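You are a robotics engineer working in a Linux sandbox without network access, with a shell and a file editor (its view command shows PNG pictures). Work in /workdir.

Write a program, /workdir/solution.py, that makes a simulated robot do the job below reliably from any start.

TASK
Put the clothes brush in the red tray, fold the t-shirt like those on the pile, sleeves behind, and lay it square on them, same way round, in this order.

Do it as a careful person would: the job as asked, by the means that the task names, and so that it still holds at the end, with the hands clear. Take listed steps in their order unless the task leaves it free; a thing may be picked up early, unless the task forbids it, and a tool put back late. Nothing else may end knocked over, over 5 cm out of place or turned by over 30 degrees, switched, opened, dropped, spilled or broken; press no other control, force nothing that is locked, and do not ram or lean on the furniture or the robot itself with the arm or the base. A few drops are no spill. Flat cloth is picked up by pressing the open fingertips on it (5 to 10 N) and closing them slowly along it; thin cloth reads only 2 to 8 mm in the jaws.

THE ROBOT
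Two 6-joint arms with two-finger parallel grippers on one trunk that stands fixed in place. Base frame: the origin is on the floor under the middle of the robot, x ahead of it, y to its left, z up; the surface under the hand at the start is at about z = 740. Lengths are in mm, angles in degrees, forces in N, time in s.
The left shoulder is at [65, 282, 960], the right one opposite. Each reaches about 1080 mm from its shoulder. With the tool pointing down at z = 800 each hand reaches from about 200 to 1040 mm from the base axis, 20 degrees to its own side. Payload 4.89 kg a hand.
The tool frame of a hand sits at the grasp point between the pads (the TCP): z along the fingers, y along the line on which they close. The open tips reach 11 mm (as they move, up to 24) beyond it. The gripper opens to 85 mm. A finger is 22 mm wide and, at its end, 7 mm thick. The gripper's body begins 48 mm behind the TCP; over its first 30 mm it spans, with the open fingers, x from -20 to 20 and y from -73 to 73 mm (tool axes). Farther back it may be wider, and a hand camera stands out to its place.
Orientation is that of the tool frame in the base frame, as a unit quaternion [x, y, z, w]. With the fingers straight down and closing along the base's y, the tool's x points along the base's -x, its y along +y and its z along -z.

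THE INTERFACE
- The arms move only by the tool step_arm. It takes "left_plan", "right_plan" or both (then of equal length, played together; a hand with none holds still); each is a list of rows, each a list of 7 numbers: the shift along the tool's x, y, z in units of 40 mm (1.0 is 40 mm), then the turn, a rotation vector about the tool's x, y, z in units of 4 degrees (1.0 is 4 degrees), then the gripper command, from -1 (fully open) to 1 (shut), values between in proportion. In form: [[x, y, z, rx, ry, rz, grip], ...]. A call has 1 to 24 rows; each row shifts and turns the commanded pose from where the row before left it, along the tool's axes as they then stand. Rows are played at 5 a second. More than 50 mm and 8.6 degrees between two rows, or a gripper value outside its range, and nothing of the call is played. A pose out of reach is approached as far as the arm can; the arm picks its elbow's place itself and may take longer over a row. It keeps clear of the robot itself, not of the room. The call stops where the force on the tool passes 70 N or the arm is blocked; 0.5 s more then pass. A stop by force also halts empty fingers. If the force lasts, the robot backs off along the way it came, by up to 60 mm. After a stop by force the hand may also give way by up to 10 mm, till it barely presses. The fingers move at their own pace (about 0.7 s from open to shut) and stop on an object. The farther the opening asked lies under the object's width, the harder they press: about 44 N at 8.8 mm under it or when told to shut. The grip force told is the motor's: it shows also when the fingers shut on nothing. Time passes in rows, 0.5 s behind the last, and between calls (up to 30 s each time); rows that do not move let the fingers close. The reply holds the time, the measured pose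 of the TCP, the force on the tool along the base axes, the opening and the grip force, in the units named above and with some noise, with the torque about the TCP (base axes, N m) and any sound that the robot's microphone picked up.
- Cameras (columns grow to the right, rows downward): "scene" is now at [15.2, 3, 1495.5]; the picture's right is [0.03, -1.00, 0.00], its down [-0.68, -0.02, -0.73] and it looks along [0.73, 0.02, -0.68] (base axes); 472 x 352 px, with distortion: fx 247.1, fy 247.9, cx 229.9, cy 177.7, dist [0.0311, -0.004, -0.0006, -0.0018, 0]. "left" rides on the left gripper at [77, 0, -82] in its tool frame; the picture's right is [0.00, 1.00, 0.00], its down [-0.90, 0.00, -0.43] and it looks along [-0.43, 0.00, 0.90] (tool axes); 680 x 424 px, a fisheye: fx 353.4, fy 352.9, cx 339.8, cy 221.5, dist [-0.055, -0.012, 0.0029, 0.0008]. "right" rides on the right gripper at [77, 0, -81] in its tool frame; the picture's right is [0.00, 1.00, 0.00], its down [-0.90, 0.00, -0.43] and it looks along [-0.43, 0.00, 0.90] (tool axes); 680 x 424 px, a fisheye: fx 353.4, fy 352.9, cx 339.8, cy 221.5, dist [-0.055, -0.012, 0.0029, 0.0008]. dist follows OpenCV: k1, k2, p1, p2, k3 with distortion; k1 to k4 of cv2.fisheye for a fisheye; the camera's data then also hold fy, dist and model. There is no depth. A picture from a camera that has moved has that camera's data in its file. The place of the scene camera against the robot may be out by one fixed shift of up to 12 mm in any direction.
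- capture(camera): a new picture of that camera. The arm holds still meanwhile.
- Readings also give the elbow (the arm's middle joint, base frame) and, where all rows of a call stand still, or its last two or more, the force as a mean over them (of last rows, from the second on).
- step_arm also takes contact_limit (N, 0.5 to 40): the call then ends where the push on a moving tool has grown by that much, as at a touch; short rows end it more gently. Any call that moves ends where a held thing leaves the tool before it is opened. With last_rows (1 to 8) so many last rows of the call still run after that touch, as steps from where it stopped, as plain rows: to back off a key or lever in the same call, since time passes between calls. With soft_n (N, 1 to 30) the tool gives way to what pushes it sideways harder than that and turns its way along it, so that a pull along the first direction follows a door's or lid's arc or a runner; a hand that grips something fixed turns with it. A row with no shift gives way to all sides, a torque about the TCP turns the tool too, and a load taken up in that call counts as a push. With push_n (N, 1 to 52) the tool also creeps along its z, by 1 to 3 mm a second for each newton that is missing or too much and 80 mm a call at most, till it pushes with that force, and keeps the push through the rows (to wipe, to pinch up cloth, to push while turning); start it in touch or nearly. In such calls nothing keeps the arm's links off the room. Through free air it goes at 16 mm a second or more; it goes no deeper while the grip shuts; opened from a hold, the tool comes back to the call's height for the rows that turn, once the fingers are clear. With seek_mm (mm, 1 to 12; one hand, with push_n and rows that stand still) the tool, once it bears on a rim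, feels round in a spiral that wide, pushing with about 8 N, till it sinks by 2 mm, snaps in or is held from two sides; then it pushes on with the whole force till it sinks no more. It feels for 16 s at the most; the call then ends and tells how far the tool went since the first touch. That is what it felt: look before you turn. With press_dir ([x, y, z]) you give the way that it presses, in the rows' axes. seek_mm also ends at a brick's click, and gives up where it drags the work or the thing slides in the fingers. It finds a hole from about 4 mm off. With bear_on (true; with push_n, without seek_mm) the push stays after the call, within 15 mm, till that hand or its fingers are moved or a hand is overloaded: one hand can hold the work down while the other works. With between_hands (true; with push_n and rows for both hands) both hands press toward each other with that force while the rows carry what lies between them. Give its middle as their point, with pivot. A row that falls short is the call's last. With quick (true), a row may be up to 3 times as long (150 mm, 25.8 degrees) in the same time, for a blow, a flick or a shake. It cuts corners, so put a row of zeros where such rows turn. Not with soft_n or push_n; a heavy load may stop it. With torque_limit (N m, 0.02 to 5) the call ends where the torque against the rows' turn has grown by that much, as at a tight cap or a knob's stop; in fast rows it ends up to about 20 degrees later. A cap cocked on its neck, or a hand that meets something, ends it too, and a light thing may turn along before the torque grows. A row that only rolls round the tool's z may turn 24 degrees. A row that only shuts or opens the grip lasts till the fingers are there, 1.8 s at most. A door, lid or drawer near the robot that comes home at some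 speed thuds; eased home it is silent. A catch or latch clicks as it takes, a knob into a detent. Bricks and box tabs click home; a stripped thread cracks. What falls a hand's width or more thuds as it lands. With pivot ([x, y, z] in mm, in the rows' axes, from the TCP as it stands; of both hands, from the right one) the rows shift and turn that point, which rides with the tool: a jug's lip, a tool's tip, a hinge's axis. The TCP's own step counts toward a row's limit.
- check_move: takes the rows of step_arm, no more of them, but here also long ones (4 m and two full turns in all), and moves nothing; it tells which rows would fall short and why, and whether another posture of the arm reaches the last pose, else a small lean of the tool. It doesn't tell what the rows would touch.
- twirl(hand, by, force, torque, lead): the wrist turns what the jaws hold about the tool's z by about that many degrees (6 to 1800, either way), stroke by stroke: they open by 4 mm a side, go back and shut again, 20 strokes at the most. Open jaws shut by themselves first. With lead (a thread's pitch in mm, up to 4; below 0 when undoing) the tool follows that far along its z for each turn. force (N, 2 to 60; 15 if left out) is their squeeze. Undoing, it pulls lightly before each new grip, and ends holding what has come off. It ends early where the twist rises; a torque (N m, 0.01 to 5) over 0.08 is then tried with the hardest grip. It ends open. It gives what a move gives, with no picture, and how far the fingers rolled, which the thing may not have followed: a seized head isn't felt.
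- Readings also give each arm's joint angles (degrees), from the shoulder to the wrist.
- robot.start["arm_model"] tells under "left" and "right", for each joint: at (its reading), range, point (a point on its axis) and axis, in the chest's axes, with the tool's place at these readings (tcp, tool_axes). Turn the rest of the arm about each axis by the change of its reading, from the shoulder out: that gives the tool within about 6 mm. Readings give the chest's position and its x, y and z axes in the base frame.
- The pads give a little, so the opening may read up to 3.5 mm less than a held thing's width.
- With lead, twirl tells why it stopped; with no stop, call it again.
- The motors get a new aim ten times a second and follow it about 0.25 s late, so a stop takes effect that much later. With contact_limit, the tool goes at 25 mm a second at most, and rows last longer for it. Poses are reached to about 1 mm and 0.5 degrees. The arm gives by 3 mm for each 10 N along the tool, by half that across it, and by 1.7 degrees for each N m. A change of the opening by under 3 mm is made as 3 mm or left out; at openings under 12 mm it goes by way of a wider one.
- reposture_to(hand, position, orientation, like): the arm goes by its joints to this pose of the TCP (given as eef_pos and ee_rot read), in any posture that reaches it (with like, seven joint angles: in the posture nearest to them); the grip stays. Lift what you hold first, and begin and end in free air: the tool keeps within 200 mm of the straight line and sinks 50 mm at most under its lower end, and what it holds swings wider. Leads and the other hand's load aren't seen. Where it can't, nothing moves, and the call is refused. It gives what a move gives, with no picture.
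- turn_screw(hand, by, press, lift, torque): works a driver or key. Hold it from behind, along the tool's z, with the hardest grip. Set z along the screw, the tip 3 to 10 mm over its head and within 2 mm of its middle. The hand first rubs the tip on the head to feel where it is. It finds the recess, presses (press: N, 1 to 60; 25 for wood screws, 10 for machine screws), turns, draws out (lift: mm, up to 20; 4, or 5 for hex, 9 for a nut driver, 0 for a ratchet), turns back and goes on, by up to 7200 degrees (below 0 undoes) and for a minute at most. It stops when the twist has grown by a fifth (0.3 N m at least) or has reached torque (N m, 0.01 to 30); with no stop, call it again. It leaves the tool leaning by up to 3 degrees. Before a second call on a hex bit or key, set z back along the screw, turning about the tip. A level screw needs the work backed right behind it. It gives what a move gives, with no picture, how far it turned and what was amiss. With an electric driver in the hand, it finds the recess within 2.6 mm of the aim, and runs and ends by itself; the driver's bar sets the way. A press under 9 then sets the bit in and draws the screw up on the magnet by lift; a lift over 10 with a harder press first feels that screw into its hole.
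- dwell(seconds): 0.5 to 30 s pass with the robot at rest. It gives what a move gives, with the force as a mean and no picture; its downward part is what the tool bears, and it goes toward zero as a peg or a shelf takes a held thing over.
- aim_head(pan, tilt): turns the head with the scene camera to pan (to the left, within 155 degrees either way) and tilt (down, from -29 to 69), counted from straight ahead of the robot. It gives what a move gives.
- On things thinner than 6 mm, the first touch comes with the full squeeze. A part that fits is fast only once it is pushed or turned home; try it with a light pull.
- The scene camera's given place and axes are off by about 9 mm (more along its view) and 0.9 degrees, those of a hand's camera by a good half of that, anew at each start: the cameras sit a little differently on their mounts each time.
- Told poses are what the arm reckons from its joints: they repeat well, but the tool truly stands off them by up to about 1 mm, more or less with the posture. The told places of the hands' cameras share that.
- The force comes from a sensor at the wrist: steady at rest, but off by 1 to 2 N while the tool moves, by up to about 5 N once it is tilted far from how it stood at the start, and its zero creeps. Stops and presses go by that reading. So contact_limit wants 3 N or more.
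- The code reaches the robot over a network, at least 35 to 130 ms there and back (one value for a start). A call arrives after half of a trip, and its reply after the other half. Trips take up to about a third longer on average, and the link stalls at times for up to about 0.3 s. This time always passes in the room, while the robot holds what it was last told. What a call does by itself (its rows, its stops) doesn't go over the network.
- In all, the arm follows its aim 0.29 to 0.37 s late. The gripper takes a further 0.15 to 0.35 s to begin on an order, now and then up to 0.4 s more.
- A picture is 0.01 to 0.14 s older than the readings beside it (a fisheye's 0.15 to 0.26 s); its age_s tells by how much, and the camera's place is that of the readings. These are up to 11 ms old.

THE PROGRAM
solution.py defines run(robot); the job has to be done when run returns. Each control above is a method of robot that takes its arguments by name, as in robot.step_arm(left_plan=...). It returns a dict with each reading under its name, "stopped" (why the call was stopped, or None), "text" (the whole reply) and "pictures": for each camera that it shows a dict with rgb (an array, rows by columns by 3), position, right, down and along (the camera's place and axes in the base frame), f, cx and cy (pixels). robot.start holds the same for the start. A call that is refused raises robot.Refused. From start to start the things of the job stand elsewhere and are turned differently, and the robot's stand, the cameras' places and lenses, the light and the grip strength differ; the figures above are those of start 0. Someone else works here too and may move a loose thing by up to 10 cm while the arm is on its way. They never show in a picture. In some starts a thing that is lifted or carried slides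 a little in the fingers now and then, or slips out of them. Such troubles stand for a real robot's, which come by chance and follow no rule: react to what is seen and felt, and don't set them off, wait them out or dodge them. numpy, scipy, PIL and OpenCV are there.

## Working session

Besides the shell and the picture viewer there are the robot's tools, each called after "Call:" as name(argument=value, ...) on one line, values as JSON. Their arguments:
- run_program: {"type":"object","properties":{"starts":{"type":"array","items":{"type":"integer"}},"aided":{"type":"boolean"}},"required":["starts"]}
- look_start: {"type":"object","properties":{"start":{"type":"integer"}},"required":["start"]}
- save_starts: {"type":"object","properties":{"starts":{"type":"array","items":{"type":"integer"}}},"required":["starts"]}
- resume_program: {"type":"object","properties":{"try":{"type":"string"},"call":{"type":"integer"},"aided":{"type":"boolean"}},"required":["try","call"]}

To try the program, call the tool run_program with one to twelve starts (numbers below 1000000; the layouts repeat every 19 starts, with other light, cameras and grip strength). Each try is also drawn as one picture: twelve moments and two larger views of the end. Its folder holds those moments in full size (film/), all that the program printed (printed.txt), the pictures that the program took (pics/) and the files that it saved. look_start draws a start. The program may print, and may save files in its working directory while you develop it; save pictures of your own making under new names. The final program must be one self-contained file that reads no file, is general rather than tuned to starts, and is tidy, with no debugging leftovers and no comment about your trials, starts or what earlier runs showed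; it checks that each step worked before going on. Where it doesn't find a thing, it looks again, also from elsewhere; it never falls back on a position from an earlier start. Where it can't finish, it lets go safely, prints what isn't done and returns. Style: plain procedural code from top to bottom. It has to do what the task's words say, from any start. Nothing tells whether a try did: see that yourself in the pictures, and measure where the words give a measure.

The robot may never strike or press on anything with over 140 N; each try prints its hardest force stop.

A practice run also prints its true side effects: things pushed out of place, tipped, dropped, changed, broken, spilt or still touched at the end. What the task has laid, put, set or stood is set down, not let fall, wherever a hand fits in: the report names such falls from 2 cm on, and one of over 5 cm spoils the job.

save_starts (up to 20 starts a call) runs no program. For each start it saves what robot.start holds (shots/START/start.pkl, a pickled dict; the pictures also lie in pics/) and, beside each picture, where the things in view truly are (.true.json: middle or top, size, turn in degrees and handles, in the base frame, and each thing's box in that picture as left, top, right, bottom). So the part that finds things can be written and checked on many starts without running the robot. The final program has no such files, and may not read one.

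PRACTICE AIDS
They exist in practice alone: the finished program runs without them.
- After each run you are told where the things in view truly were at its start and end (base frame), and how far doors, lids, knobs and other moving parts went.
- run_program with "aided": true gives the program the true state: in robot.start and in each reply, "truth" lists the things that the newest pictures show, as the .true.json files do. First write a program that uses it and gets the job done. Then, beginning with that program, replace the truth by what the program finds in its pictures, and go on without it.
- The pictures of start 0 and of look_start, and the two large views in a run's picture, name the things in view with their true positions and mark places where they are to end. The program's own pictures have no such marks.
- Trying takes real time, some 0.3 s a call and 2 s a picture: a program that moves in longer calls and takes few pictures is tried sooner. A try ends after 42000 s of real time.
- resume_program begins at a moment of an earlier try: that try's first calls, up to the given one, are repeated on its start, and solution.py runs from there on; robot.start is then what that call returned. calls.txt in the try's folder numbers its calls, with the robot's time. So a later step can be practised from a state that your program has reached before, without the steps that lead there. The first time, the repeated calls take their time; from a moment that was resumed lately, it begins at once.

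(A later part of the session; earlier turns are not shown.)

Call:
run_program(starts=[0,3,5,7,9,16], aided=true)

```text
start 0: the program ran to its end; ended at 122 s after 74 calls; force stops 0; side effects: none; picture: runs/013_start0/film.png
truly, at the start (base frame, mm): clothes brush middle [912.0, -353.0, 795.0], turned -80.0 degrees; tee caddy top [804.0, 438.0, 744.0], turned -97.0 degrees; teal t-shirt middle [847.0, -29.0, 784.0], its own corners (two of the hem, then the upper outer ends) [[855.0, -122.0, 743.0], [829.0, -18.0, 742.0], [972.0, -109.0, 752.0], [788.0, -97.0, 741.0]], the middle of its top edge [879.0, 81.0, 744.0], 12% lying open; red tray middle [804.0, 438.0, 757.0], turned -97.0 degrees; folded teal t-shirt middle [922.0, -371.0, 769.0], turned -94.0 degrees; folded teal t-shirt middle [916.0, -365.0, 750.0], turned -96.0 degrees
truly, at the end (base frame, mm): clothes brush middle [805.0, 452.0, 760.0], turned -97.0 degrees; tee caddy top [804.0, 437.0, 744.0], turned -96.0 degrees; teal t-shirt middle [839.0, -44.0, 776.0], its own corners (two of the hem, then the upper outer ends) [[859.0, -125.0, 742.0], [825.0, -25.0, 741.0], [983.0, -98.0, 753.0], [790.0, -105.0, 741.0]], the middle of its top edge [874.0, 82.0, 744.0], 13% lying open; red tray middle [804.0, 437.0, 757.0], turned -96.0 degrees

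start 3: the program ran to its end; ended at 127 s after 73 calls; force stops 0; side effects: none; picture: runs/013_start3/film.png
truly, at the start (base frame, mm): clothes brush middle [892.0, -370.0, 795.0], turned -89.0 degrees; tee caddy top [839.0, 438.0, 744.0], turned -101.0 degrees; teal t-shirt middle [893.0, -12.0, 784.0], its own corners (two of the hem, then the upper outer ends) [[885.0, 82.0, 743.0], [911.0, -23.0, 742.0], [767.0, 68.0, 752.0], [952.0, 57.0, 741.0]], the middle of its top edge [861.0, -121.0, 744.0], 12% lying open; folded teal t-shirt middle [899.0, -389.0, 769.0], turned -102.0 degrees; folded teal t-shirt middle [894.0, -382.0, 750.0], turned -105.0 degrees
truly, at the end (base frame, mm): clothes brush middle [843.0, 457.0, 760.0], turned -102.0 degrees; tee caddy top [840.0, 442.0, 744.0], turned -101.0 degrees; teal t-shirt middle [893.0, -12.0, 784.0], its own corners (two of the hem, then the upper outer ends) [[885.0, 82.0, 743.0], [911.0, -23.0, 742.0], [767.0, 68.0, 752.0], [952.0, 57.0, 741.0]], the middle of its top edge [861.0, -121.0, 744.0], 12% lying open; red tray middle [840.0, 442.0, 757.0], turned -101.0 degrees

start 5: the program ran to its end; ended at 35 s after 30 calls; force stops 0; side effects: none; picture: runs/013_start5/film.png
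truly, at the start (base frame, mm): clothes brush middle [922.0, -325.0, 795.0], turned -57.0 degrees; tee caddy top [836.0, 445.0, 744.0], turned -97.0 degrees; teal t-shirt middle [847.0, -29.0, 784.0], its own corners (two of the hem, then the upper outer ends) [[855.0, -122.0, 743.0], [829.0, -18.0, 742.0], [972.0, -109.0, 752.0], [788.0, -97.0, 741.0]], the middle of its top edge [879.0, 81.0, 744.0], 12% lying open
truly, at the end (base frame, mm): clothes brush middle [710.0, -282.0, 760.0], turned 13.0 degrees; tee caddy top [836.0, 445.0, 744.0], turned -97.0 degrees; teal t-shirt middle [847.0, -29.0, 784.0], its own corners (two of the hem, then the upper outer ends) [[855.0, -122.0, 743.0], [829.0, -18.0, 742.0], [972.0, -109.0, 752.0], [788.0, -97.0, 741.0]], the middle of its top edge [879.0, 81.0, 744.0], 12% lying open; folded teal t-shirt middle [930.0, -334.0, 750.0], turned -74.0 degrees; folded teal t-shirt middle [938.0, -337.0, 769.0], turned -71.0 degrees; red tray middle [836.0, 445.0, 757.0], turned -97.0 degrees; dust collector leaflet middle [919.0, -260.0, 513.0], turned -90.0 degrees

start 7: the program ran to its end; ended at 121 s after 73 calls; force stops 0; side effects: none; picture: runs/013_start7/film.png
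truly, at the start (base frame, mm): clothes brush middle [889.0, -403.0, 795.0], turned -70.0 degrees; tee caddy top [831.0, 446.0, 744.0], turned -75.0 degrees; teal t-shirt middle [847.0, -29.0, 784.0], its own corners (two of the hem, then the upper outer ends) [[855.0, -122.0, 743.0], [829.0, -18.0, 742.0], [972.0, -109.0, 752.0], [788.0, -97.0, 741.0]], the middle of its top edge [879.0, 81.0, 744.0], 12% lying open; folded teal t-shirt middle [902.0, -419.0, 769.0], turned -83.0 degrees; folded teal t-shirt middle [895.0, -414.0, 750.0], turned -86.0 degrees; red tray middle [831.0, 446.0, 757.0], turned -75.0 degrees
truly, at the end (base frame, mm): clothes brush middle [823.0, 466.0, 760.0], turned -77.0 degrees; tee caddy top [829.0, 447.0, 744.0], turned -75.0 degrees; teal t-shirt middle [847.0, -29.0, 783.0], its own corners (two of the hem, then the upper outer ends) [[855.0, -122.0, 743.0], [829.0, -18.0, 742.0], [973.0, -109.0, 752.0], [788.0, -97.0, 741.0]], the middle of its top edge [879.0, 81.0, 744.0], 12% lying open; red tray middle [829.0, 447.0, 757.0], turned -75.0 degrees

start 9: the program ran to its end; ended at 119 s after 73 calls; force stops 0; side effects: none; picture: runs/013_start9/film.png
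truly, at the start (base frame, mm): clothes brush middle [847.0, -338.0, 795.0], turned -83.0 degrees; tee caddy top [781.0, 449.0, 744.0], turned -94.0 degrees; teal t-shirt middle [893.0, -12.0, 784.0], its own corners (two of the hem, then the upper outer ends) [[885.0, 82.0, 743.0], [911.0, -23.0, 742.0], [767.0, 68.0, 752.0], [952.0, 57.0, 741.0]], the middle of its top edge [861.0, -121.0, 744.0], 12% lying open; folded teal t-shirt middle [856.0, -357.0, 769.0], turned -97.0 degrees
truly, at the end (base frame, mm): clothes brush middle [782.0, 464.0, 760.0], turned -93.0 degrees; tee caddy top [781.0, 453.0, 744.0], turned -93.0 degrees; teal t-shirt middle [893.0, -12.0, 784.0], its own corners (two of the hem, then the upper outer ends) [[885.0, 82.0, 743.0], [911.0, -23.0, 742.0], [767.0, 68.0, 752.0], [952.0, 57.0, 741.0]], the middle of its top edge [861.0, -121.0, 744.0], 12% lying open; red tray middle [781.0, 453.0, 757.0], turned -93.0 degrees; folded teal t-shirt middle [846.0, -350.0, 769.0], turned -96.0 degrees

start 16: the program ran to its end; ended at 128 s after 73 calls; force stops 0; side effects: none; picture: runs/013_start16/film.png
truly, at the start (base frame, mm): clothes brush middle [931.0, -347.0, 795.0], turned -63.0 degrees; tee caddy top [815.0, 425.0, 744.0], turned -76.0 degrees; teal t-shirt middle [847.0, -29.0, 784.0], its own corners (two of the hem, then the upper outer ends) [[855.0, -122.0, 743.0], [829.0, -18.0, 742.0], [972.0, -109.0, 752.0], [788.0, -97.0, 741.0]], the middle of its top edge [879.0, 81.0, 744.0], 12% lying open; red tray middle [815.0, 425.0, 757.0], turned -76.0 degrees; folded teal t-shirt middle [946.0, -362.0, 769.0], turned -77.0 degrees; folded teal t-shirt middle [939.0, -358.0, 750.0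], turned -80.0 degrees
truly, at the end (base frame, mm): clothes brush middle [811.0, 440.0, 760.0], turned -76.0 degrees; tee caddy top [814.0, 422.0, 744.0], turned -76.0 degrees; teal t-shirt middle [847.0, -29.0, 784.0], its own corners (two of the hem, then the upper outer ends) [[855.0, -122.0, 743.0], [829.0, -18.0, 742.0], [972.0, -109.0, 752.0], [788.0, -97.0, 741.0]], the middle of its top edge [879.0, 81.0, 744.0], 12% lying open; red tray middle [814.0, 422.0, 757.0], turned -76.0 degrees
```

```bash
cd /workdir/runs; for s in 0 3 5 7 9 16; do echo == $s; grep -v "^   rows.*miss [0-9]* $\|truth\|dots\|^relay\|^.off\|^.laid\|^.tray" 013_start$s/log.txt | cut -c1-200 | head -20; done
```

```text
== 0
calibrated right [   2.4    3.6   -1.6    0.3    0.7    0.3  911.1 -353.     9.5    0.3   -1.1] cost 171.0
calibrated left [ -0.4   0.4  -2.4  -0.4   0.3   0.1 804.7 436.7  -6.4   2.3  -0.6] cost 49.6
found [ 916.19649932 -372.00185357   -3.90086457] [ 910.6069867  -352.903763      9.03429681] [804.68353068 436.77908577  -6.37257973]
   rows 1 quick False took 1.4 miss 12 stopped in row 1 (right hand): the force on the tool changed by as much as was asked; the commanded pose now lies on the row's line, as far along as the tool got
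   rows 1 quick False took 1.3 miss 13 stopped in row 1 (left hand): the force on the tool changed by as much as was asked; the commanded pose now lies on the row's line, as far along as the tool got
  pile [ 915.37768162 -371.85452708   -3.84289731] [([922.0, -371.0, 769.0], -4.0), ([916.0, -365.0, 750.0], -6.0)]
[dragged] real 83 clock 67.9 | l [560.0, 520.9, 1078.5] F [0.9, 0.6, -0.2] o 85.2 | r [741.9, -288.5, 781.1] F [8.6, -3.6, 13.8] o 86.0 
  pile [ 734.21676128 -290.15728101   -3.54308713] [([741.0, -290.0, 769.0], -4.0), ([736.0, -284.0, 750.0], -6.0)]
  stack [ 734.2 -290.2   -3.5] chest (array([-29.,   1.]), np.float64(0.0))
  pile [ 903.95944876 -369.76547637   -2.19654477] [([909.0, -367.0, 769.0], -2.0), ([907.0, -366.0, 750.0], -5.0)]
home [ 915.37768162 -371.85452708   -3.84289731] tray [804.68353068 436.77908577  -6.37257973]
== 3
calibrated right [   2.8   -4.9   15.5   -0.2    0.5   -0.2  893.4 -368.9    1.2    0.9   -0.5] cost 154.5
calibrated left [ -0.9  -0.2   6.   -0.5  -0.2  -0.5 840.9 439.  -10.8   2.4   0.2] cost 49.5
found [ 894.92405656 -396.38558881  -13.21242117] [ 894.92131769 -375.88427307   -0.77286491] [841.05377607 439.05204986 -10.75074359]
   rows 1 quick False took 1.4 miss 12 stopped in row 1 (right hand): the force on the tool changed by as much as was asked; the commanded pose now lies on the row's line, as far along as the tool got
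   rows 1 quick False took 1.4 miss 12 stopped in row 1 (left hand): the force on the tool changed by as much as was asked; the commanded pose now lies on the row's line, as far along as the tool got
  pile [ 895.9170422  -395.96867313  -13.16277446] [([899.0, -389.0, 769.0], -12.0), ([894.0, -382.0, 750.0], -15.0)]
[dragged] real 89 clock 71.1 | l [559.8, 521.9, 1081.1] F [-0.8, 0.4, -0.5] o 84.7 | r [739.9, -312.0, 781.5] F [8.5, -3.0, 14.4] o 85.6 
  pile [ 731.21870983 -313.62809527  -13.40164114] [([735.0, -306.0, 769.0], -12.0), ([731.0, -300.0, 750.0], -15.0)]
  stack [ 731.2 -313.6  -13.4] chest (array([-27.,   1.]), np.float64(0.0))
  pile [ 889.59342693 -395.3727306   -12.08657224] [([893.0, -388.0, 769.0], -11.0), ([889.0, -385.0, 750.0], -14.0)]
home [ 895.9170422  -395.96867313  -13.16277446] tray [841.05377607 439.05204986 -10.75074359]
== 5
calibrated right [  -3.8    0.     5.    -0.1    0.3   -0.   921.7 -324.1   30.9    0.8   -0.3] cost 170.9
calibrated left [ -4.3   2.2  -3.7  -1.1   0.1  -0.3 837.1 444.9  -6.8   3.2  -0.4] cost 60.4
found [ 934.30269364 -337.37403815   17.22520808] [ 921.23281584 -324.21017406   29.18022869] [836.9497715  444.66584201  -6.84880123]
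   rows 15 quick True took 2.2 miss 464 stopped in row 7 (right hand): the held thing left the tool; the commanded pose is now the measured one
[TROUBLE stopped in row 7 (right hand): the held thing left the tool; the commanded pose is now the measured one] real 52 clock 35.0 | l [677.4, 449.2, 1124.3] F [-0.1, -0.5, -0.1] o 85.1 | r [672.6, 
clock: 35.0
left_eef_pos: [677.4, 449.2, 1124.3]
left_ee_rot: [-0.002, 0.996, 0.001, 0.085]
left_wrist_force: [-0.1, -0.5, -0.1]
left_ft_torque: [0.06, -0.03, 0.0]
left_opening: 85.1
left_finger_force: 0.0
left_joint angles: [-16.3, 9.8, 0.0, 84.9, 104.1, 87.4, -15.8]
left_elbow: [131.0, 434.0, 1379.0]
right_eef_pos: [672.6, -262.2, 826.4]
right_ee_rot: [-0.643, 0.766, 0.0, -0.002]
right_wrist_force: [0.1, 0.1, -0.3]
right_ft_torque: [-0.03, 0.01, 0.0]
right_opening: 28.1
right_finger_force: 0.0
== 7
calibrated right [   0.3   -2.3    8.1    0.2   -0.3   -0.1  889.8 -402.3   19.2    0.8   -1. ] cost 187.8
calibrated left [  2.6   0.5   6.6  -0.4   0.2  -0.1 830.9 446.1  14.8   2.9  -0.7] cost 48.8
found [ 899.00491925 -418.48716116    5.66055826] [ 889.61113713 -402.04900451   18.11127066] [830.649016   446.04720284  14.65669374]
   rows 1 quick False took 1.4 miss 12 stopped in row 1 (right hand): the force on the tool changed by as much as was asked; the commanded pose now lies on the row's line, as far along as the tool got
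   rows 1 quick False took 1.4 miss 12 stopped in row 1 (left hand): the force on the tool changed by as much as was asked; the commanded pose now lies on the row's line, as far along as the tool got
  pile [ 898.96681307 -419.18415699    5.70704265] [([902.0, -419.0, 769.0], 7.0), ([895.0, -414.0, 750.0], 4.0)]
[dragged] real 87 clock 69.4 | l [559.5, 519.7, 1080.0] F [0.3, 0.0, -0.1] o 85.0 | r [740.0, -296.8, 782.8] F [7.9, -4.0, 13.9] o 86.2 
  pile [ 728.43550634 -304.23347959    4.33839019] [([734.0, -304.0, 769.0], 5.0), ([728.0, -299.0, 750.0], 2.0)]
  stack [ 728.4 -304.2    4.3] chest (array([-28.,   1.]), np.float64(0.0))
  pile [ 888.10390697 -413.40447759    5.30689947] [([892.0, -411.0, 769.0], 6.0), ([887.0, -411.0, 750.0], 3.0)]
home [ 898.96681307 -419.18415699    5.70704265] tray [830.649016   446.04720284  14.65669374]
== 9
calibrated right [   0.9   -1.1    2.3    0.     0.5    0.2  846.9 -336.6    6.1    1.2   -1.4] cost 171.0
calibrated left [ -3.3   5.4   3.8  -0.6  -0.4   0.  782.2 450.5  -3.5   3.5  -1.7] cost 148.9
found [ 850.51255552 -356.10504957   -7.52802825] [ 846.1779756  -336.73349531    5.61883619] [782.74166991 450.64448792  -3.352046  ]
   rows 1 quick False took 1.3 miss 15 stopped in row 1 (right hand): the force on the tool changed by as much as was asked; the commanded pose now lies on the row's line, as far along as the tool got
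   rows 1 quick False took 1.4 miss 12 stopped in row 1 (left hand): the force on the tool changed by as much as was asked; the commanded pose now lies on the row's line, as far along as the tool got
  pile [ 850.77202483 -356.70226426   -7.31490259] [([856.0, -357.0, 769.0], -7.0), ([850.0, -350.0, 750.0], -9.0)]
[dragged] real 88 clock 68.5 | l [559.2, 520.5, 1080.9] F [0.5, 0.1, 0.1] o 85.2 | r [740.9, -298.0, 782.2] F [8.3, -3.5, 13.8] o 85.6 
  pile [ 731.03071847 -298.62299255   -7.44046568] [([738.0, -300.0, 769.0], -7.0), ([733.0, -294.0, 750.0], -10.0)]
  stack [ 731.  -298.6   -7.4] chest (array([-27.,  -1.]), np.float64(1.0))
  pile [ 842.16900101 -350.88503854   -6.26065143] [([846.0, -350.0, 769.0], -6.0), ([842.0, -347.0, 750.0], -8.0)]
home [ 850.77202483 -356.70226426   -7.31490259] tray [782.74166991 450.64448792  -3.352046  ]
== 16
calibrated right [   5.8    0.     5.7    0.1    0.2   -0.   930.6 -346.1   26.3    1.2   -0.7] cost 136.2
calibrated left [  5.6  -1.4 -14.4   0.   -0.1  -0.1 814.3 425.3  14.1   3.1  -0.8] cost 63.1
found [ 942.00227767 -360.23511608   12.14635725] [ 930.03945701 -345.53378166   24.40431111] [817.95581538 421.04550588  13.95638998]
   rows 1 quick False took 1.4 miss 12 stopped in row 1 (right hand): the force on the tool changed by as much as was asked; the commanded pose now lies on the row's line, as far along as the tool got
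   rows 1 quick False took 1.5 miss 12 stopped in row 1 (left hand): the force on the tool changed by as much as was asked; the commanded pose now lies on the row's line, as far along as the tool got
  pile [ 941.16648324 -360.24133517   12.17893189] [([946.0, -362.0, 769.0], 13.0), ([939.0, -358.0, 750.0], 10.0)]
[dragged] real 86 clock 71.1 | l [559.1, 522.0, 1079.4] F [0.1, -0.3, 0.0] o 85.1 | r [740.6, -313.7, 782.0] F [8.5, -1.3, 13.7] o 86.0 
  pile [ 732.55360815 -320.2456145    10.75565896] [([739.0, -321.0, 769.0], 11.0), ([733.0, -317.0, 750.0], 9.0)]
  stack [ 732.6 -320.2   10.8] chest (array([-28.,   2.]), np.float64(1.0))
  pile [ 928.89476896 -352.55214749   12.05232847] [([933.0, -353.0, 769.0], 12.0), ([928.0, -353.0, 750.0], 10.0)]
home [ 941.16648324 -360.24133517   12.17893189] tray [817.95581538 421.04550588  13.95638998]
```

```bash
cd /workdir/dev; wc -l *.py; cat base.py cam.py
```

```text
  208 base.py
   45 cam.py
   27 e1.py
   39 e10.py
   12 e2.py
   36 e3.py
   25 e4.py
   43 e5.py
   60 e6.py
   25 e7.py
   48 e8.py
   39 e9.py
   12 fake.py
  143 fold.py
    6 kin.py
   14 last.py
   81 mock.py
   78 rig.py
   15 sheet.py
   15 st1.py
   46 tools.py
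  184 unf.py
  266 vis.py
 1467 total
import time
import numpy as np
import cv2
from scipy import ndimage, optimize
from scipy.spatial.transform import Rotation as Rot, Slerp

HANDS = ("left", "right")
SIDE = {"left": 1.0, "right": -1.0}
OTHER = {"left": "right", "right": "left"}
DOWN = np.array([[-1.0, 0, 0], [0, 1.0, 0], [0, 0, -1.0]])
X, Y, Z = np.eye(3)
OPEN, SHUT = -1.0, 1.0
S = {"mount": {}}


def vec(*a):
    return np.array(a, float)


def unit(v):
    v = np.asarray(v, float)
    return v / (np.linalg.norm(v) + 1e-12)


def rot(axis, deg):
    return Rot.from_rotvec(unit(axis) * np.radians(deg)).as_matrix()


def heading(deg):
    return vec(np.cos(np.radians(deg)), np.sin(np.radians(deg)), 0)


def azimuth(v):
    return np.degrees(np.arctan2(v[1], v[0]))


def wrap(deg):
    return (deg + 180) % 360 - 180


def tool(az=0.0, tilt=0.0, spin=0.0):
    """Tool axes: leaning from straight down by tilt toward azimuth az; without spin the jaws close across that lean."""
    return rot(Z, az) @ rot(Y, -tilt) @ DOWN @ rot(Z, spin)


def gap(mm):
    """Gripper command for an opening."""
    return 1.0 - mm / 42.5


def arm_joints(h, p, R):
    """Joint angles for a tool pose and the reach that is left (mm, below zero when out of reach)."""
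    s = SIDE[h]
    a = R[:, 2]
    w = np.asarray(p, float) - 242.0 * a - vec(60, 420 * s, 960)
    r = max(np.hypot(w[0], w[1]), 135.0)
    az = np.arctan2(w[1], w[0]) + s * np.arcsin(134.0 / r)
    out, n = vec(np.cos(az), np.sin(az), 0), vec(-np.sin(az), np.cos(az), 0)
    u = unit(np.cross(a, n))
    c = w - 100.0 * u
    d = np.hypot(c @ out, c[2])
    bend = np.arccos(np.clip((d * d - 425.0**2 - 392.0**2) / (2 * 425.0 * 392.0), -1, 1))
    lean = np.arctan2(c @ out, c[2]) - np.arctan2(392 * np.sin(bend), 425 + 392 * np.cos(bend))
    pitch = lean + bend + np.arctan2(u[2], u @ out)
    roll = np.arccos(np.clip(-s * (a @ n), -1, 1))
    spin = -s * np.arctan2(u @ R[:, 1], -u @ R[:, 0])
    return np.degrees([-s * az, lean, bend, pitch, roll, spin]), 817.0 - d


def within(h, p, R, axis=None):
    """The pose with the tool leaning outward (about the axis, if given) as little as the arm needs to reach it."""
    across = np.cross((p - vec(60, 420 * SIDE[h], 0)) * vec(1, 1, 0), Z)
    axis = across if axis is None else axis * np.sign(axis @ across)
    leans = [rot(axis, a) @ R for a in range(0, 101, 2)]
    spare = np.array([arm_joints(h, p, Q)[1] for Q in leans])
    return p, leans[np.argmax(np.minimum(spare, 14.0))]


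def note(reply):
    S["last"] = reply
    return reply


def pos(h):
    return np.array(S["last"][h + "_eef_pos"], float)


def ori(h):
    return Rot.from_quat(S["last"][h + "_ee_rot"]).as_matrix()


def span():
    return np.linalg.norm(pos("left") - pos("right"))


def opening(h):
    return S["last"][h + "_opening"]


def begin(robot):
    S["robot"] = robot
    note(robot.start)
    S["grip"] = {h: (OPEN if opening(h) > 80 else SHUT if robot.start[h + "_finger_force"] > 5 else gap(opening(h))) for h in HANDS}
    S["t0"] = time.time()


def rows_for(h, path):
    p, R = pos(h), ori(h)
    rows = []
    for q, Q, g in path:
        d = R.T @ (np.asarray(q) - p) / 40.0
        w = np.degrees(Rot.from_matrix(R.T @ Q).as_rotvec()) / 4.0
        rows.append([float(x) for x in (*d, *w, np.clip(g, -1, 1))])
        p, R = np.asarray(q), Q
    return rows


class Trouble(Exception):
    """A step did not go as planned."""


def play(paths, **kw):
    n = len(next(iter(paths.values())))
    for i in range(0, n, 24):
        plans = {h + "_plan": rows_for(h, p[i:i + 24]) for h, p in paths.items()}
        rows = np.vstack(list(plans.values()))
        quick = np.linalg.norm(rows[:, :3], axis=1).max() > 1.24 or np.linalg.norm(rows[:, 3:6], axis=1).max() > 2.13
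        t = S["last"]["clock"]
        r = note(S["robot"].step_arm(**plans, **kw, **({"quick": True} if quick else {})))
        ends = {h: p[min(i + 23, n - 1)] for h, p in paths.items()}
        S["grip"].update({h: end[2] for h, end in ends.items()})
        miss = max(np.linalg.norm(pos(h) - end[0]) for h, end in ends.items())
        print(f"   rows {min(24, n - i)} quick {quick} took {r['clock'] - t:.1f} miss {miss:.0f}", r["stopped"] or "")
        if kw and "left the tool" not in (r["stopped"] or ""):
            return r
        if r["stopped"] or miss > 25:
            raise Trouble(r["stopped"] or "a hand fell short")
    return r


def reachable(h, p, R):
    """This pose, or one close to it that the arm reaches."""
    if arm_joints(h, p, R)[1] < 4:
        p, R = within(h, p, R)
        p = p + max(4 - arm_joints(h, p, R)[1], 0) * unit(vec(60, 420 * SIDE[h], 960) - p)
    return p, R


def between(a, b, t):
    return a[0] + (b[0] - a[0]) * t, Slerp([0, 1], Rot.from_matrix([a[1], b[1]]))(min(t, 1.0)).as_matrix()


def rows_needed(a, b, step):
    angle = np.degrees(Rot.from_matrix(a[1].T @ b[1]).magnitude())
    return max(np.linalg.norm(b[0] - a[0]) / step, angle / (0.17 * step), 0.5)


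def plan(frames):
    """Rows for the hands through key frames: {"left": (p, R, grip), "right": ..., "rows": n or "step": mm a row}."""
    hands = [h for h in HANDS if any(h in f for f in frames)]
    now = {h: (pos(h), ori(h), S["grip"][h]) for h in hands}
    paths = {h: [now[h]] for h in hands}
    for f in frames:
        goal = {h: tuple(old if new is None else new for old, new in zip(now[h], tuple(f.get(h, ())) + (None,) * 3)) for h in hands}
        n = f.get("rows") or int(np.ceil(max(rows_needed(now[h], goal[h], f.get("step", 100.0)) for h in hands)))
        for t in np.arange(1, n + 1) / n:
            row = {h: reachable(h, *between(now[h], goal[h], t)) if h in f else paths[h][-1][:2] for h in hands}
            parts = int(np.ceil(max(rows_needed(paths[h][-1], row[h], 145.0) for h in hands)))
            for h in hands:
                paths[h] += [(*between(paths[h][-1], row[h], (i + 1) / parts), goal[h][2]) for i in range(parts)]
        now = goal
    return {h: path[1:] for h, path in paths.items()}


def go(*frames, **kw):
    return play(plan(frames), **kw)


def look(cam):
    r = S["robot"].capture(camera=cam)
    S["shot"] = r
    pic = r["pictures"][cam]
    if cam in S["mount"]:
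        pic["position"], turn = remount(pic, S["mount"][cam])
        for k in ("right", "down", "along"):
            pic[k] = turn @ pic[k]
    if cam in HANDS:
        pic["tool"] = (pos(cam), ori(cam), opening(cam) / 2)
        with open("tools.txt", "a") as f:
            f.write(f"{cam} {opening(cam)}\n")
    return pic


def truth(name="teal t-shirt"):
    for src in (S.get("shot", {}), S["last"], S["robot"].start):
        for t in src.get("truth") or []:
            if t["name"] == name:
                return t


def say(tag=""):
    r = S["last"]
    print(f"[{tag}] real {time.time()-S['t0']:.0f} clock {r['clock']}", *(f"| {h[0]} {r[h+'_eef_pos']} F {r[h+'_wrist_force']} o {r[h+'_opening']}" for h in HANDS), r["stopped"] or "", flush=True)


def print(*a, **k):
    with open("log.txt", "a") as f:
        f.write(" ".join(str(x) for x in a) + "\n")


def project(pic, P, widest=1.15):
    d = np.asarray(P, float) - pic["position"]
    x, y, z = d @ pic["right"], d @ pic["down"], d @ pic["along"]
    k = pic["dist"]
    if pic["model"] == "fisheye":
        r = np.hypot(x, y) + 1e-9
        t = np.arctan2(r, z)
        s = t * (1 + k[0] * t**2 + k[1] * t**4 + k[2] * t**6 + k[3] * t**8) / r
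        u, v = x * s, y * s
        seen = t < widest
    else:
        seen = (z > 1) & (np.hypot(x, y) < 1.9 * z)
        x, y = x / np.maximum(z, 1), y / np.maximum(z, 1)
        r2 = x * x + y * y
        s = 1 + k[0] * r2 + k[1] * r2**2 + k[4] * r2**3
        u = x * s + 2 * k[2] * x * y + k[3] * (r2 + 2 * x * x)
        v = y * s + k[2] * (r2 + 2 * y * y) + 2 * k[3] * x * y
    uv = np.stack([u * pic["f"] + pic["cx"], v * pic["fy"] + pic["cy"]], -1)
    return np.where(seen[..., None], uv, -1000.0)


def rays(pic, uv):
    uv = np.asarray(uv, float)
    K = np.array([[pic["f"], 0, pic["cx"]], [0, pic["fy"], pic["cy"]], [0, 0, 1]])
    pts = uv.reshape(-1, 1, 2)
    if pic["model"] == "fisheye":
        n = cv2.fisheye.undistortPoints(pts, K, np.array(pic["dist"], float))
    else:
        n = cv2.undistortPoints(pts, K, np.array(pic["dist"], float))
    n = n.reshape(uv.shape)
    d = n[..., :1] * pic["right"] + n[..., 1:] * pic["down"] + pic["along"]
    return d / np.linalg.norm(d, axis=-1, keepdims=True)


def on_level(pic, uv, z):
    d = rays(pic, uv)
    return pic["position"] + d * ((z - pic["position"][2]) / d[..., 2:])


def remount(pic, error):
    """A camera's place, and the turn of its axes, when it sits off its mount by this shift and turn (its own axes)."""
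    axes = np.column_stack([pic["right"], pic["down"], pic["along"]])
    return pic["position"] + axes @ error[:3], Rot.from_rotvec(axes @ np.radians(error[3:])).as_matrix()
```

```bash
cd /workdir/dev; cat vis.py
```

```text
TABLE = 740.0
EDGE = 605.0
GRID = 3.0
DOT_HUES = ((300, 355), (5, 36), (38, 75), (100, 160), (208, 250))
PILE = {"half": (182.0, 137.0), "round": 14.0, "top": 777.0, "foot": 745.0, "taper": 0.0}
TRAY = {"half": (92.0, 57.0), "round": 14.0, "top": 774.0, "foot": 742.0, "taper": 9.0}
BRUSH = {"half": (58.0, 18.5), "round": 18.0, "top": 805.0, "foot": 795.0, "taper": 0.0}


def hsv_of(pic):
    if "hsv" not in pic:
        pic["hsv"] = cv2.split(cv2.cvtColor(cv2.GaussianBlur(pic["rgb"].astype(np.float32) / 255, (0, 0), 0.8), cv2.COLOR_RGB2HSV))
    return pic["hsv"]


def teal(pic):
    hue, sat, val = hsv_of(pic)
    return ndimage.binary_opening((hue > 150) & (hue < 199) & (sat > 0.25) & (sat * val > 0.025), np.ones((2, 2)))


def cloth(pic):
    """Teal fabric with its print."""
    return ndimage.binary_fill_holes(ndimage.binary_closing(np.pad(teal(pic), 3, "edge"), iterations=2))[3:-3, 3:-3]


def red(pic):
    hue, sat, val = hsv_of(pic)
    return ndimage.binary_fill_holes(((hue < 18) | (hue > 345)) & (sat > 0.55) & (val > 0.12))


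def brown(pic):
    hue, sat, val = hsv_of(pic)
    wood = (hue > 3) & (hue < 36) & (val > 0.08)
    return ndimage.binary_fill_holes(wood & np.where(cloth(pic), sat > 0.3, (sat > 0.42) & (hue < 29)) & ~ndimage.binary_opening(red(pic), iterations=12))


def hidden(pic):
    """Pixels that show the hand's own fingers or lie outside the lens."""
    if "hidden" not in pic:
        v, u = np.indices(pic["rgb"].shape[:2])
        out = np.zeros(v.shape, np.uint8)
        if pic["model"] == "fisheye":
            out[np.hypot(u - pic["cx"], v - pic["cy"]) > 0.95 * pic["f"]] = 1
            p, R, half = pic["tool"]
            reach = 27 - 0.3 * half
            for s in (-1, 1):
                for x, ys, zs in ((14, (half - 2, half + 13), (-25, reach)), (17, (half - 2, half + 32), (-50, reach - 44)), (20, (-2, 75), (-60, -46))):
                    box = np.array([(a, s * b, c) for a in (-x, x) for b in ys for c in zs])
                    cv2.fillConvexPoly(out, cv2.convexHull(project(pic, p + box @ R.T, 1.5).astype(np.int32)), 1)
        out[:2] = out[-2:] = out[:, :2] = out[:, -2:] = 1
        pic["hidden"] = out > 0
    return pic["hidden"]


def sample(mask, uv, outside=False):
    u, v = np.rint(uv[..., 0]).astype(int), np.rint(uv[..., 1]).astype(int)
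    inside = (u >= 0) & (v >= 0) & (u < mask.shape[1]) & (v < mask.shape[0])
    return np.where(inside, mask[np.clip(v, 0, mask.shape[0] - 1), np.clip(u, 0, mask.shape[1] - 1)], outside)


def ground(z, mm=4.0):
    """Points of a level grid over the table."""
    x, y = np.meshgrid(np.arange(440, 1300, mm), np.arange(-700, 1000, mm), indexing="ij")
    return np.stack([x, y, np.full_like(x, z)], -1)


def outline(pic, mask, z):
    """The mask's rim where it is seen against the background, as points at the height z."""
    rims, _ = cv2.findContours(cv2.resize(mask.astype(np.uint8), None, fx=3, fy=3, interpolation=cv2.INTER_NEAREST), cv2.RETR_EXTERNAL, cv2.CHAIN_APPROX_NONE)
    uv = (np.vstack([r[::3, 0] for r in rims if len(r) > 60] + [np.zeros((1, 2))]) - 1) / 3
    uv = uv[~sample(ndimage.binary_dilation(hidden(pic), iterations=3), uv, True)]
    return on_level(pic, uv, z)[:, :2] if len(uv) else np.zeros((0, 2))


def local(P, pose):
    """Points in the axes of a pose (x, y, azimuth)."""
    return (P[..., :2] - pose[:2]) @ rot(Z, pose[2])[:2, :2]


def world(pose, a, b, z=TABLE):
    return vec(pose[0], pose[1], z) + a * heading(pose[2]) + b * heading(pose[2] + 90)


def outside_of(P, pose, half, radius):
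    """How far points lie outside a rectangle with round corners."""
    d = np.abs(local(P, pose)) - half + radius
    return np.linalg.norm(np.maximum(d, 0), axis=-1) + np.minimum(d.max(-1), 0) - radius


def find(pic, mask, shape, near=None):
    """Pose (x, y, azimuth) of a thing of known shape that shows as the mask, or None."""
    half, mm = np.array(shape["half"]), 4.0 if shape["half"][0] > 80 else 2.0
    G = ground(shape["top"], mm)
    if near is not None:
        i, j = np.nonzero(np.abs(G[..., :2] - near[:2]).max(-1) < half[0] + 190)
        G = G[i.min():i.max(), j.min():j.max()]
    uv = project(pic, G)
    seen = ~sample(hidden(pic), uv, True)
    vote = np.where(seen, 2.0 * sample(mask, uv) - 1, 0).astype(np.float32)
    n = int(np.hypot(*half) * 1.25 / mm)
    K = np.stack(np.meshgrid(*[np.arange(-n, n + 1) * mm] * 2, indexing="ij"), -1)
    best = (-9, None)
    for az in np.arange(-90, 90, 7.5):
        d = outside_of(K, vec(0, 0, az), half, shape["round"])
        inner, band = d < 0, (d > 0.08 * half[1]) & (d < 0.35 * half[1])
        score = cv2.filter2D(vote, -1, (inner / inner.sum() - 0.6 * band / band.sum()).astype(np.float32), borderType=cv2.BORDER_CONSTANT)
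        at = np.unravel_index(score.argmax(), score.shape)
        best = max(best, (score[at], (*G[at][:2], az)))
    if best[0] < 0.8:
        return None
    pose = np.array(best[1])
    if shape is PILE:
        pose[2] = collar_way(pic, pose)
    rim = rim_rays(pic, mask, shape, pose)
    if len(rim) < 30:
        return None
    fit = optimize.least_squares(lambda q: np.append(misfit(pic["position"], rim, shape, q) - q[3], 0.1 * np.sqrt(len(rim)) * q[3]), np.append(pose, 0), loss="soft_l1", f_scale=1.5)
    S["fit"] = (best[0], np.median(np.abs(fit.fun)), fit.x[3])
    return fit.x[:3]


def collar_way(pic, pose):
    """Azimuth of a folded shirt's collar end: the white lettering lies in the other half."""
    hue, sat, val = hsv_of(pic)
    a, b = np.meshgrid(np.arange(-130, 131, 3.0), np.arange(-90, 91, 3.0))
    uv = project(pic, world(pose, a[..., None], b[..., None], PILE["top"]))
    white = sample((sat < 0.25) & (val > np.median(sample(val, uv))) & ~hidden(pic), uv)
    return (pose[2] + (180 if white.sum() > 60 and a[white].mean() > 0 else 0) + 180) % 360 - 180


def rim_rays(pic, mask, shape, pose):
    """Sight lines to the part of the mask's rim that belongs to a thing at about this pose."""
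    P = outline(pic, mask, shape["top"])
    P = P[np.abs(outside_of(P, pose, shape["half"], shape["round"])) < 12 + 0.2 * shape["half"][1]]
    if shape is PILE:
        P = P[local(P, pose)[:, 0] < 135]
    return np.column_stack([P, np.full(len(P), shape["top"])]) - pic["position"]


def misfit(eye, rim, shape, pose):
    """How far sight lines pass outside a thing."""
    top, foot = (eye + rim * (shape[k] - eye[2]) / rim[:, 2:] for k in ("top", "foot"))
    half = np.array(shape["half"])
    return np.minimum(outside_of(top, pose, half, shape["round"]), outside_of(foot, pose, half - shape["taper"], shape["round"]))


def calibrate(h, masker, shape, pose):
    """Find how a hand's camera really sits on its mount, from several views of one rigid thing."""
    views = []
    for back, side, rise, spin in ((70, 0, 110, 0), (30, 60, 300, 85), (0, -50, 130, -70), (30, -60, 300, -85), (150, 0, 350, 0)):
        go({h: within(h, vec(pose[0] - back, pose[1] + side, shape["top"] + rise), tool(0, 10, spin)), "step": 130}, {h: (), "rows": 2})
        pic = look(h)
        pose = find(pic, masker(pic), shape, pose) if not views else pose
        if pose is None:
            return
        views.append((pic, rim_rays(pic, masker(pic), shape, pose)[::2]))

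    def errors(q):
        out = [q[:3] / 3.0, q[3:6] / 0.3, q[9:] / 3.0]
        for pic, rim in views:
            eye, turn = remount(pic, q[:6])
            e = misfit(eye, rim @ turn.T, shape, q[6:9]) - q[9] - q[10] * np.linalg.norm(rim, axis=1) / pic["f"]
            out.append(np.sign(e) * np.sqrt(np.log1p(e * e)) * 8 / np.sqrt(len(rim) + 16))
        return np.concatenate(out)

    fit = optimize.least_squares(errors, np.concatenate([np.zeros(6), pose, np.zeros(2)]))
    print("calibrated", h, fit.x.round(1), "cost", round(fit.cost, 1))
    if np.abs(fit.x[:3]).max() < 14 and np.abs(fit.x[3:6]).max() < 1.6:
        S["mount"][h] = fit.x[:6]


def pile_cover(pic):
    """Where the pile shows in a picture."""
    a, b, z = np.meshgrid(np.linspace(-200, 200, 9), np.linspace(-155, 155, 9), [738, 785])
    uv = project(pic, world(S["pile"], a[..., None], b[..., None], 0) + z[..., None] * Z, 1.5).reshape(-1, 2)
    uv = uv[uv[:, 0] > -900]
    cover = np.zeros(pic["rgb"].shape[:2], np.uint8)
    if len(uv) > 2:
        cv2.fillConvexPoly(cover, cv2.convexHull(uv.astype(np.int32)), 1)
    return ndimage.binary_dilation(cover, iterations=2 if pic["model"] == "fisheye" else 6)


def largest(mask):
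    labels, n = ndimage.label(mask)
    return labels == np.bincount(labels.ravel(), minlength=2)[1:].argmax() + 1


def shirt_map(pic, z=TABLE + 4):
    """A grid over the table, the part of it that the shirt covers, and the part that can't be seen."""
    G = ground(z, GRID)
    G = G[G[:, 0, 0] > EDGE - 20]
    uv = project(pic, G)
    unseen = sample(hidden(pic) | pile_cover(pic), uv, True)
    return G, largest(ndimage.binary_opening(sample(cloth(pic), uv) & ~unseen)), unseen


def nearest(P, p):
    return P[np.argmin(np.linalg.norm(P - p, axis=1))]


def farthest(P, way):
    """The tip of the points that lies farthest along a way."""
    reach = P @ way
    return nearest(P, P[reach > reach.max() - 4].mean(0))


def well_inside(G, shirt, p, margin):
    """The point nearest to p that lies this far inside the shirt's outline."""
    inner = ndimage.distance_transform_edt(shirt) * GRID > margin
    if not inner.any():
        raise Trouble("too little of the shirt is seen")
    q = nearest(G[inner], p)
    return p if np.linalg.norm(q - p) < GRID else q


def edge_along(P, origin, way):
    """Where a line from the origin along a way leaves the points."""
    on_line = P[np.linalg.norm(np.cross(P - origin, way), axis=1) < 2 * GRID]
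    if not len(on_line):
        raise Trouble("the shirt's edge isn't seen")
    return origin + way * np.max((on_line - origin) @ way)


def print_pose(pic, z, where):
    """Pose of the row of five dots on the chest: their middle and the way to the collar. where tells the points to search."""
    hue, sat, val = hsv_of(pic)
    G = ground(z, 2.0)
    uv = project(pic, G)
    chest = sample(cloth(pic) & ~hidden(pic) & (sat > 0.3), uv) & where(G)
    hues = sample(hue, uv, 0.0)
    places, dots = [], []
    for place, (low, high) in zip((2, 1, 0, -1, -2), DOT_HUES):
        dot = largest(ndimage.binary_opening(chest & ((hues - low) % 360 < (high - low) % 360), iterations=2))
        if 250 < 4 * dot.sum() < 1400:
            places.append(place)
            dots.append(G[dot].mean(0))
    if len(dots) < 3:
        return None
    left, middle = np.polyfit(places, dots, 1)
    error = np.linalg.norm(np.outer(places, left) + middle - dots, axis=1).max()
    print("  dots", places, middle.round(), "pitch", np.linalg.norm(left).round(1), "error", error.round(1))
    if not 21 < np.linalg.norm(left) < 33 or error > 11:
        return None
    return vec(*middle[:2], azimuth(left) - 90)


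def hanging_points(pic, top):
    """The cloth that hangs under the point top, as points on the upright plane through it."""
    v, u = np.nonzero(largest(ndimage.binary_opening(cloth(pic) & ~pile_cover(pic), iterations=2)))
    if len(u) < 200:
        raise Trouble("the shirt isn't seen hanging")
    d = rays(pic, np.stack([u, v], -1))
    return pic["position"] + d * (top[0] - pic["position"][0]) / d[:, :1]


def lowest_of(P):
    return P[P[:, 2] < P[:, 2].min() + 8].mean(0)


def print_share(pic):
    """How much of the shirt in view is covered by the coloured dots and the lettering."""
    hue, sat, val = hsv_of(pic)
    shirt = ndimage.binary_erosion(largest(cloth(pic) & ~pile_cover(pic)), iterations=3)
    return (shirt & ~teal(pic) & (val > np.median(val[shirt]))).sum() / max(shirt.sum(), 1)
```

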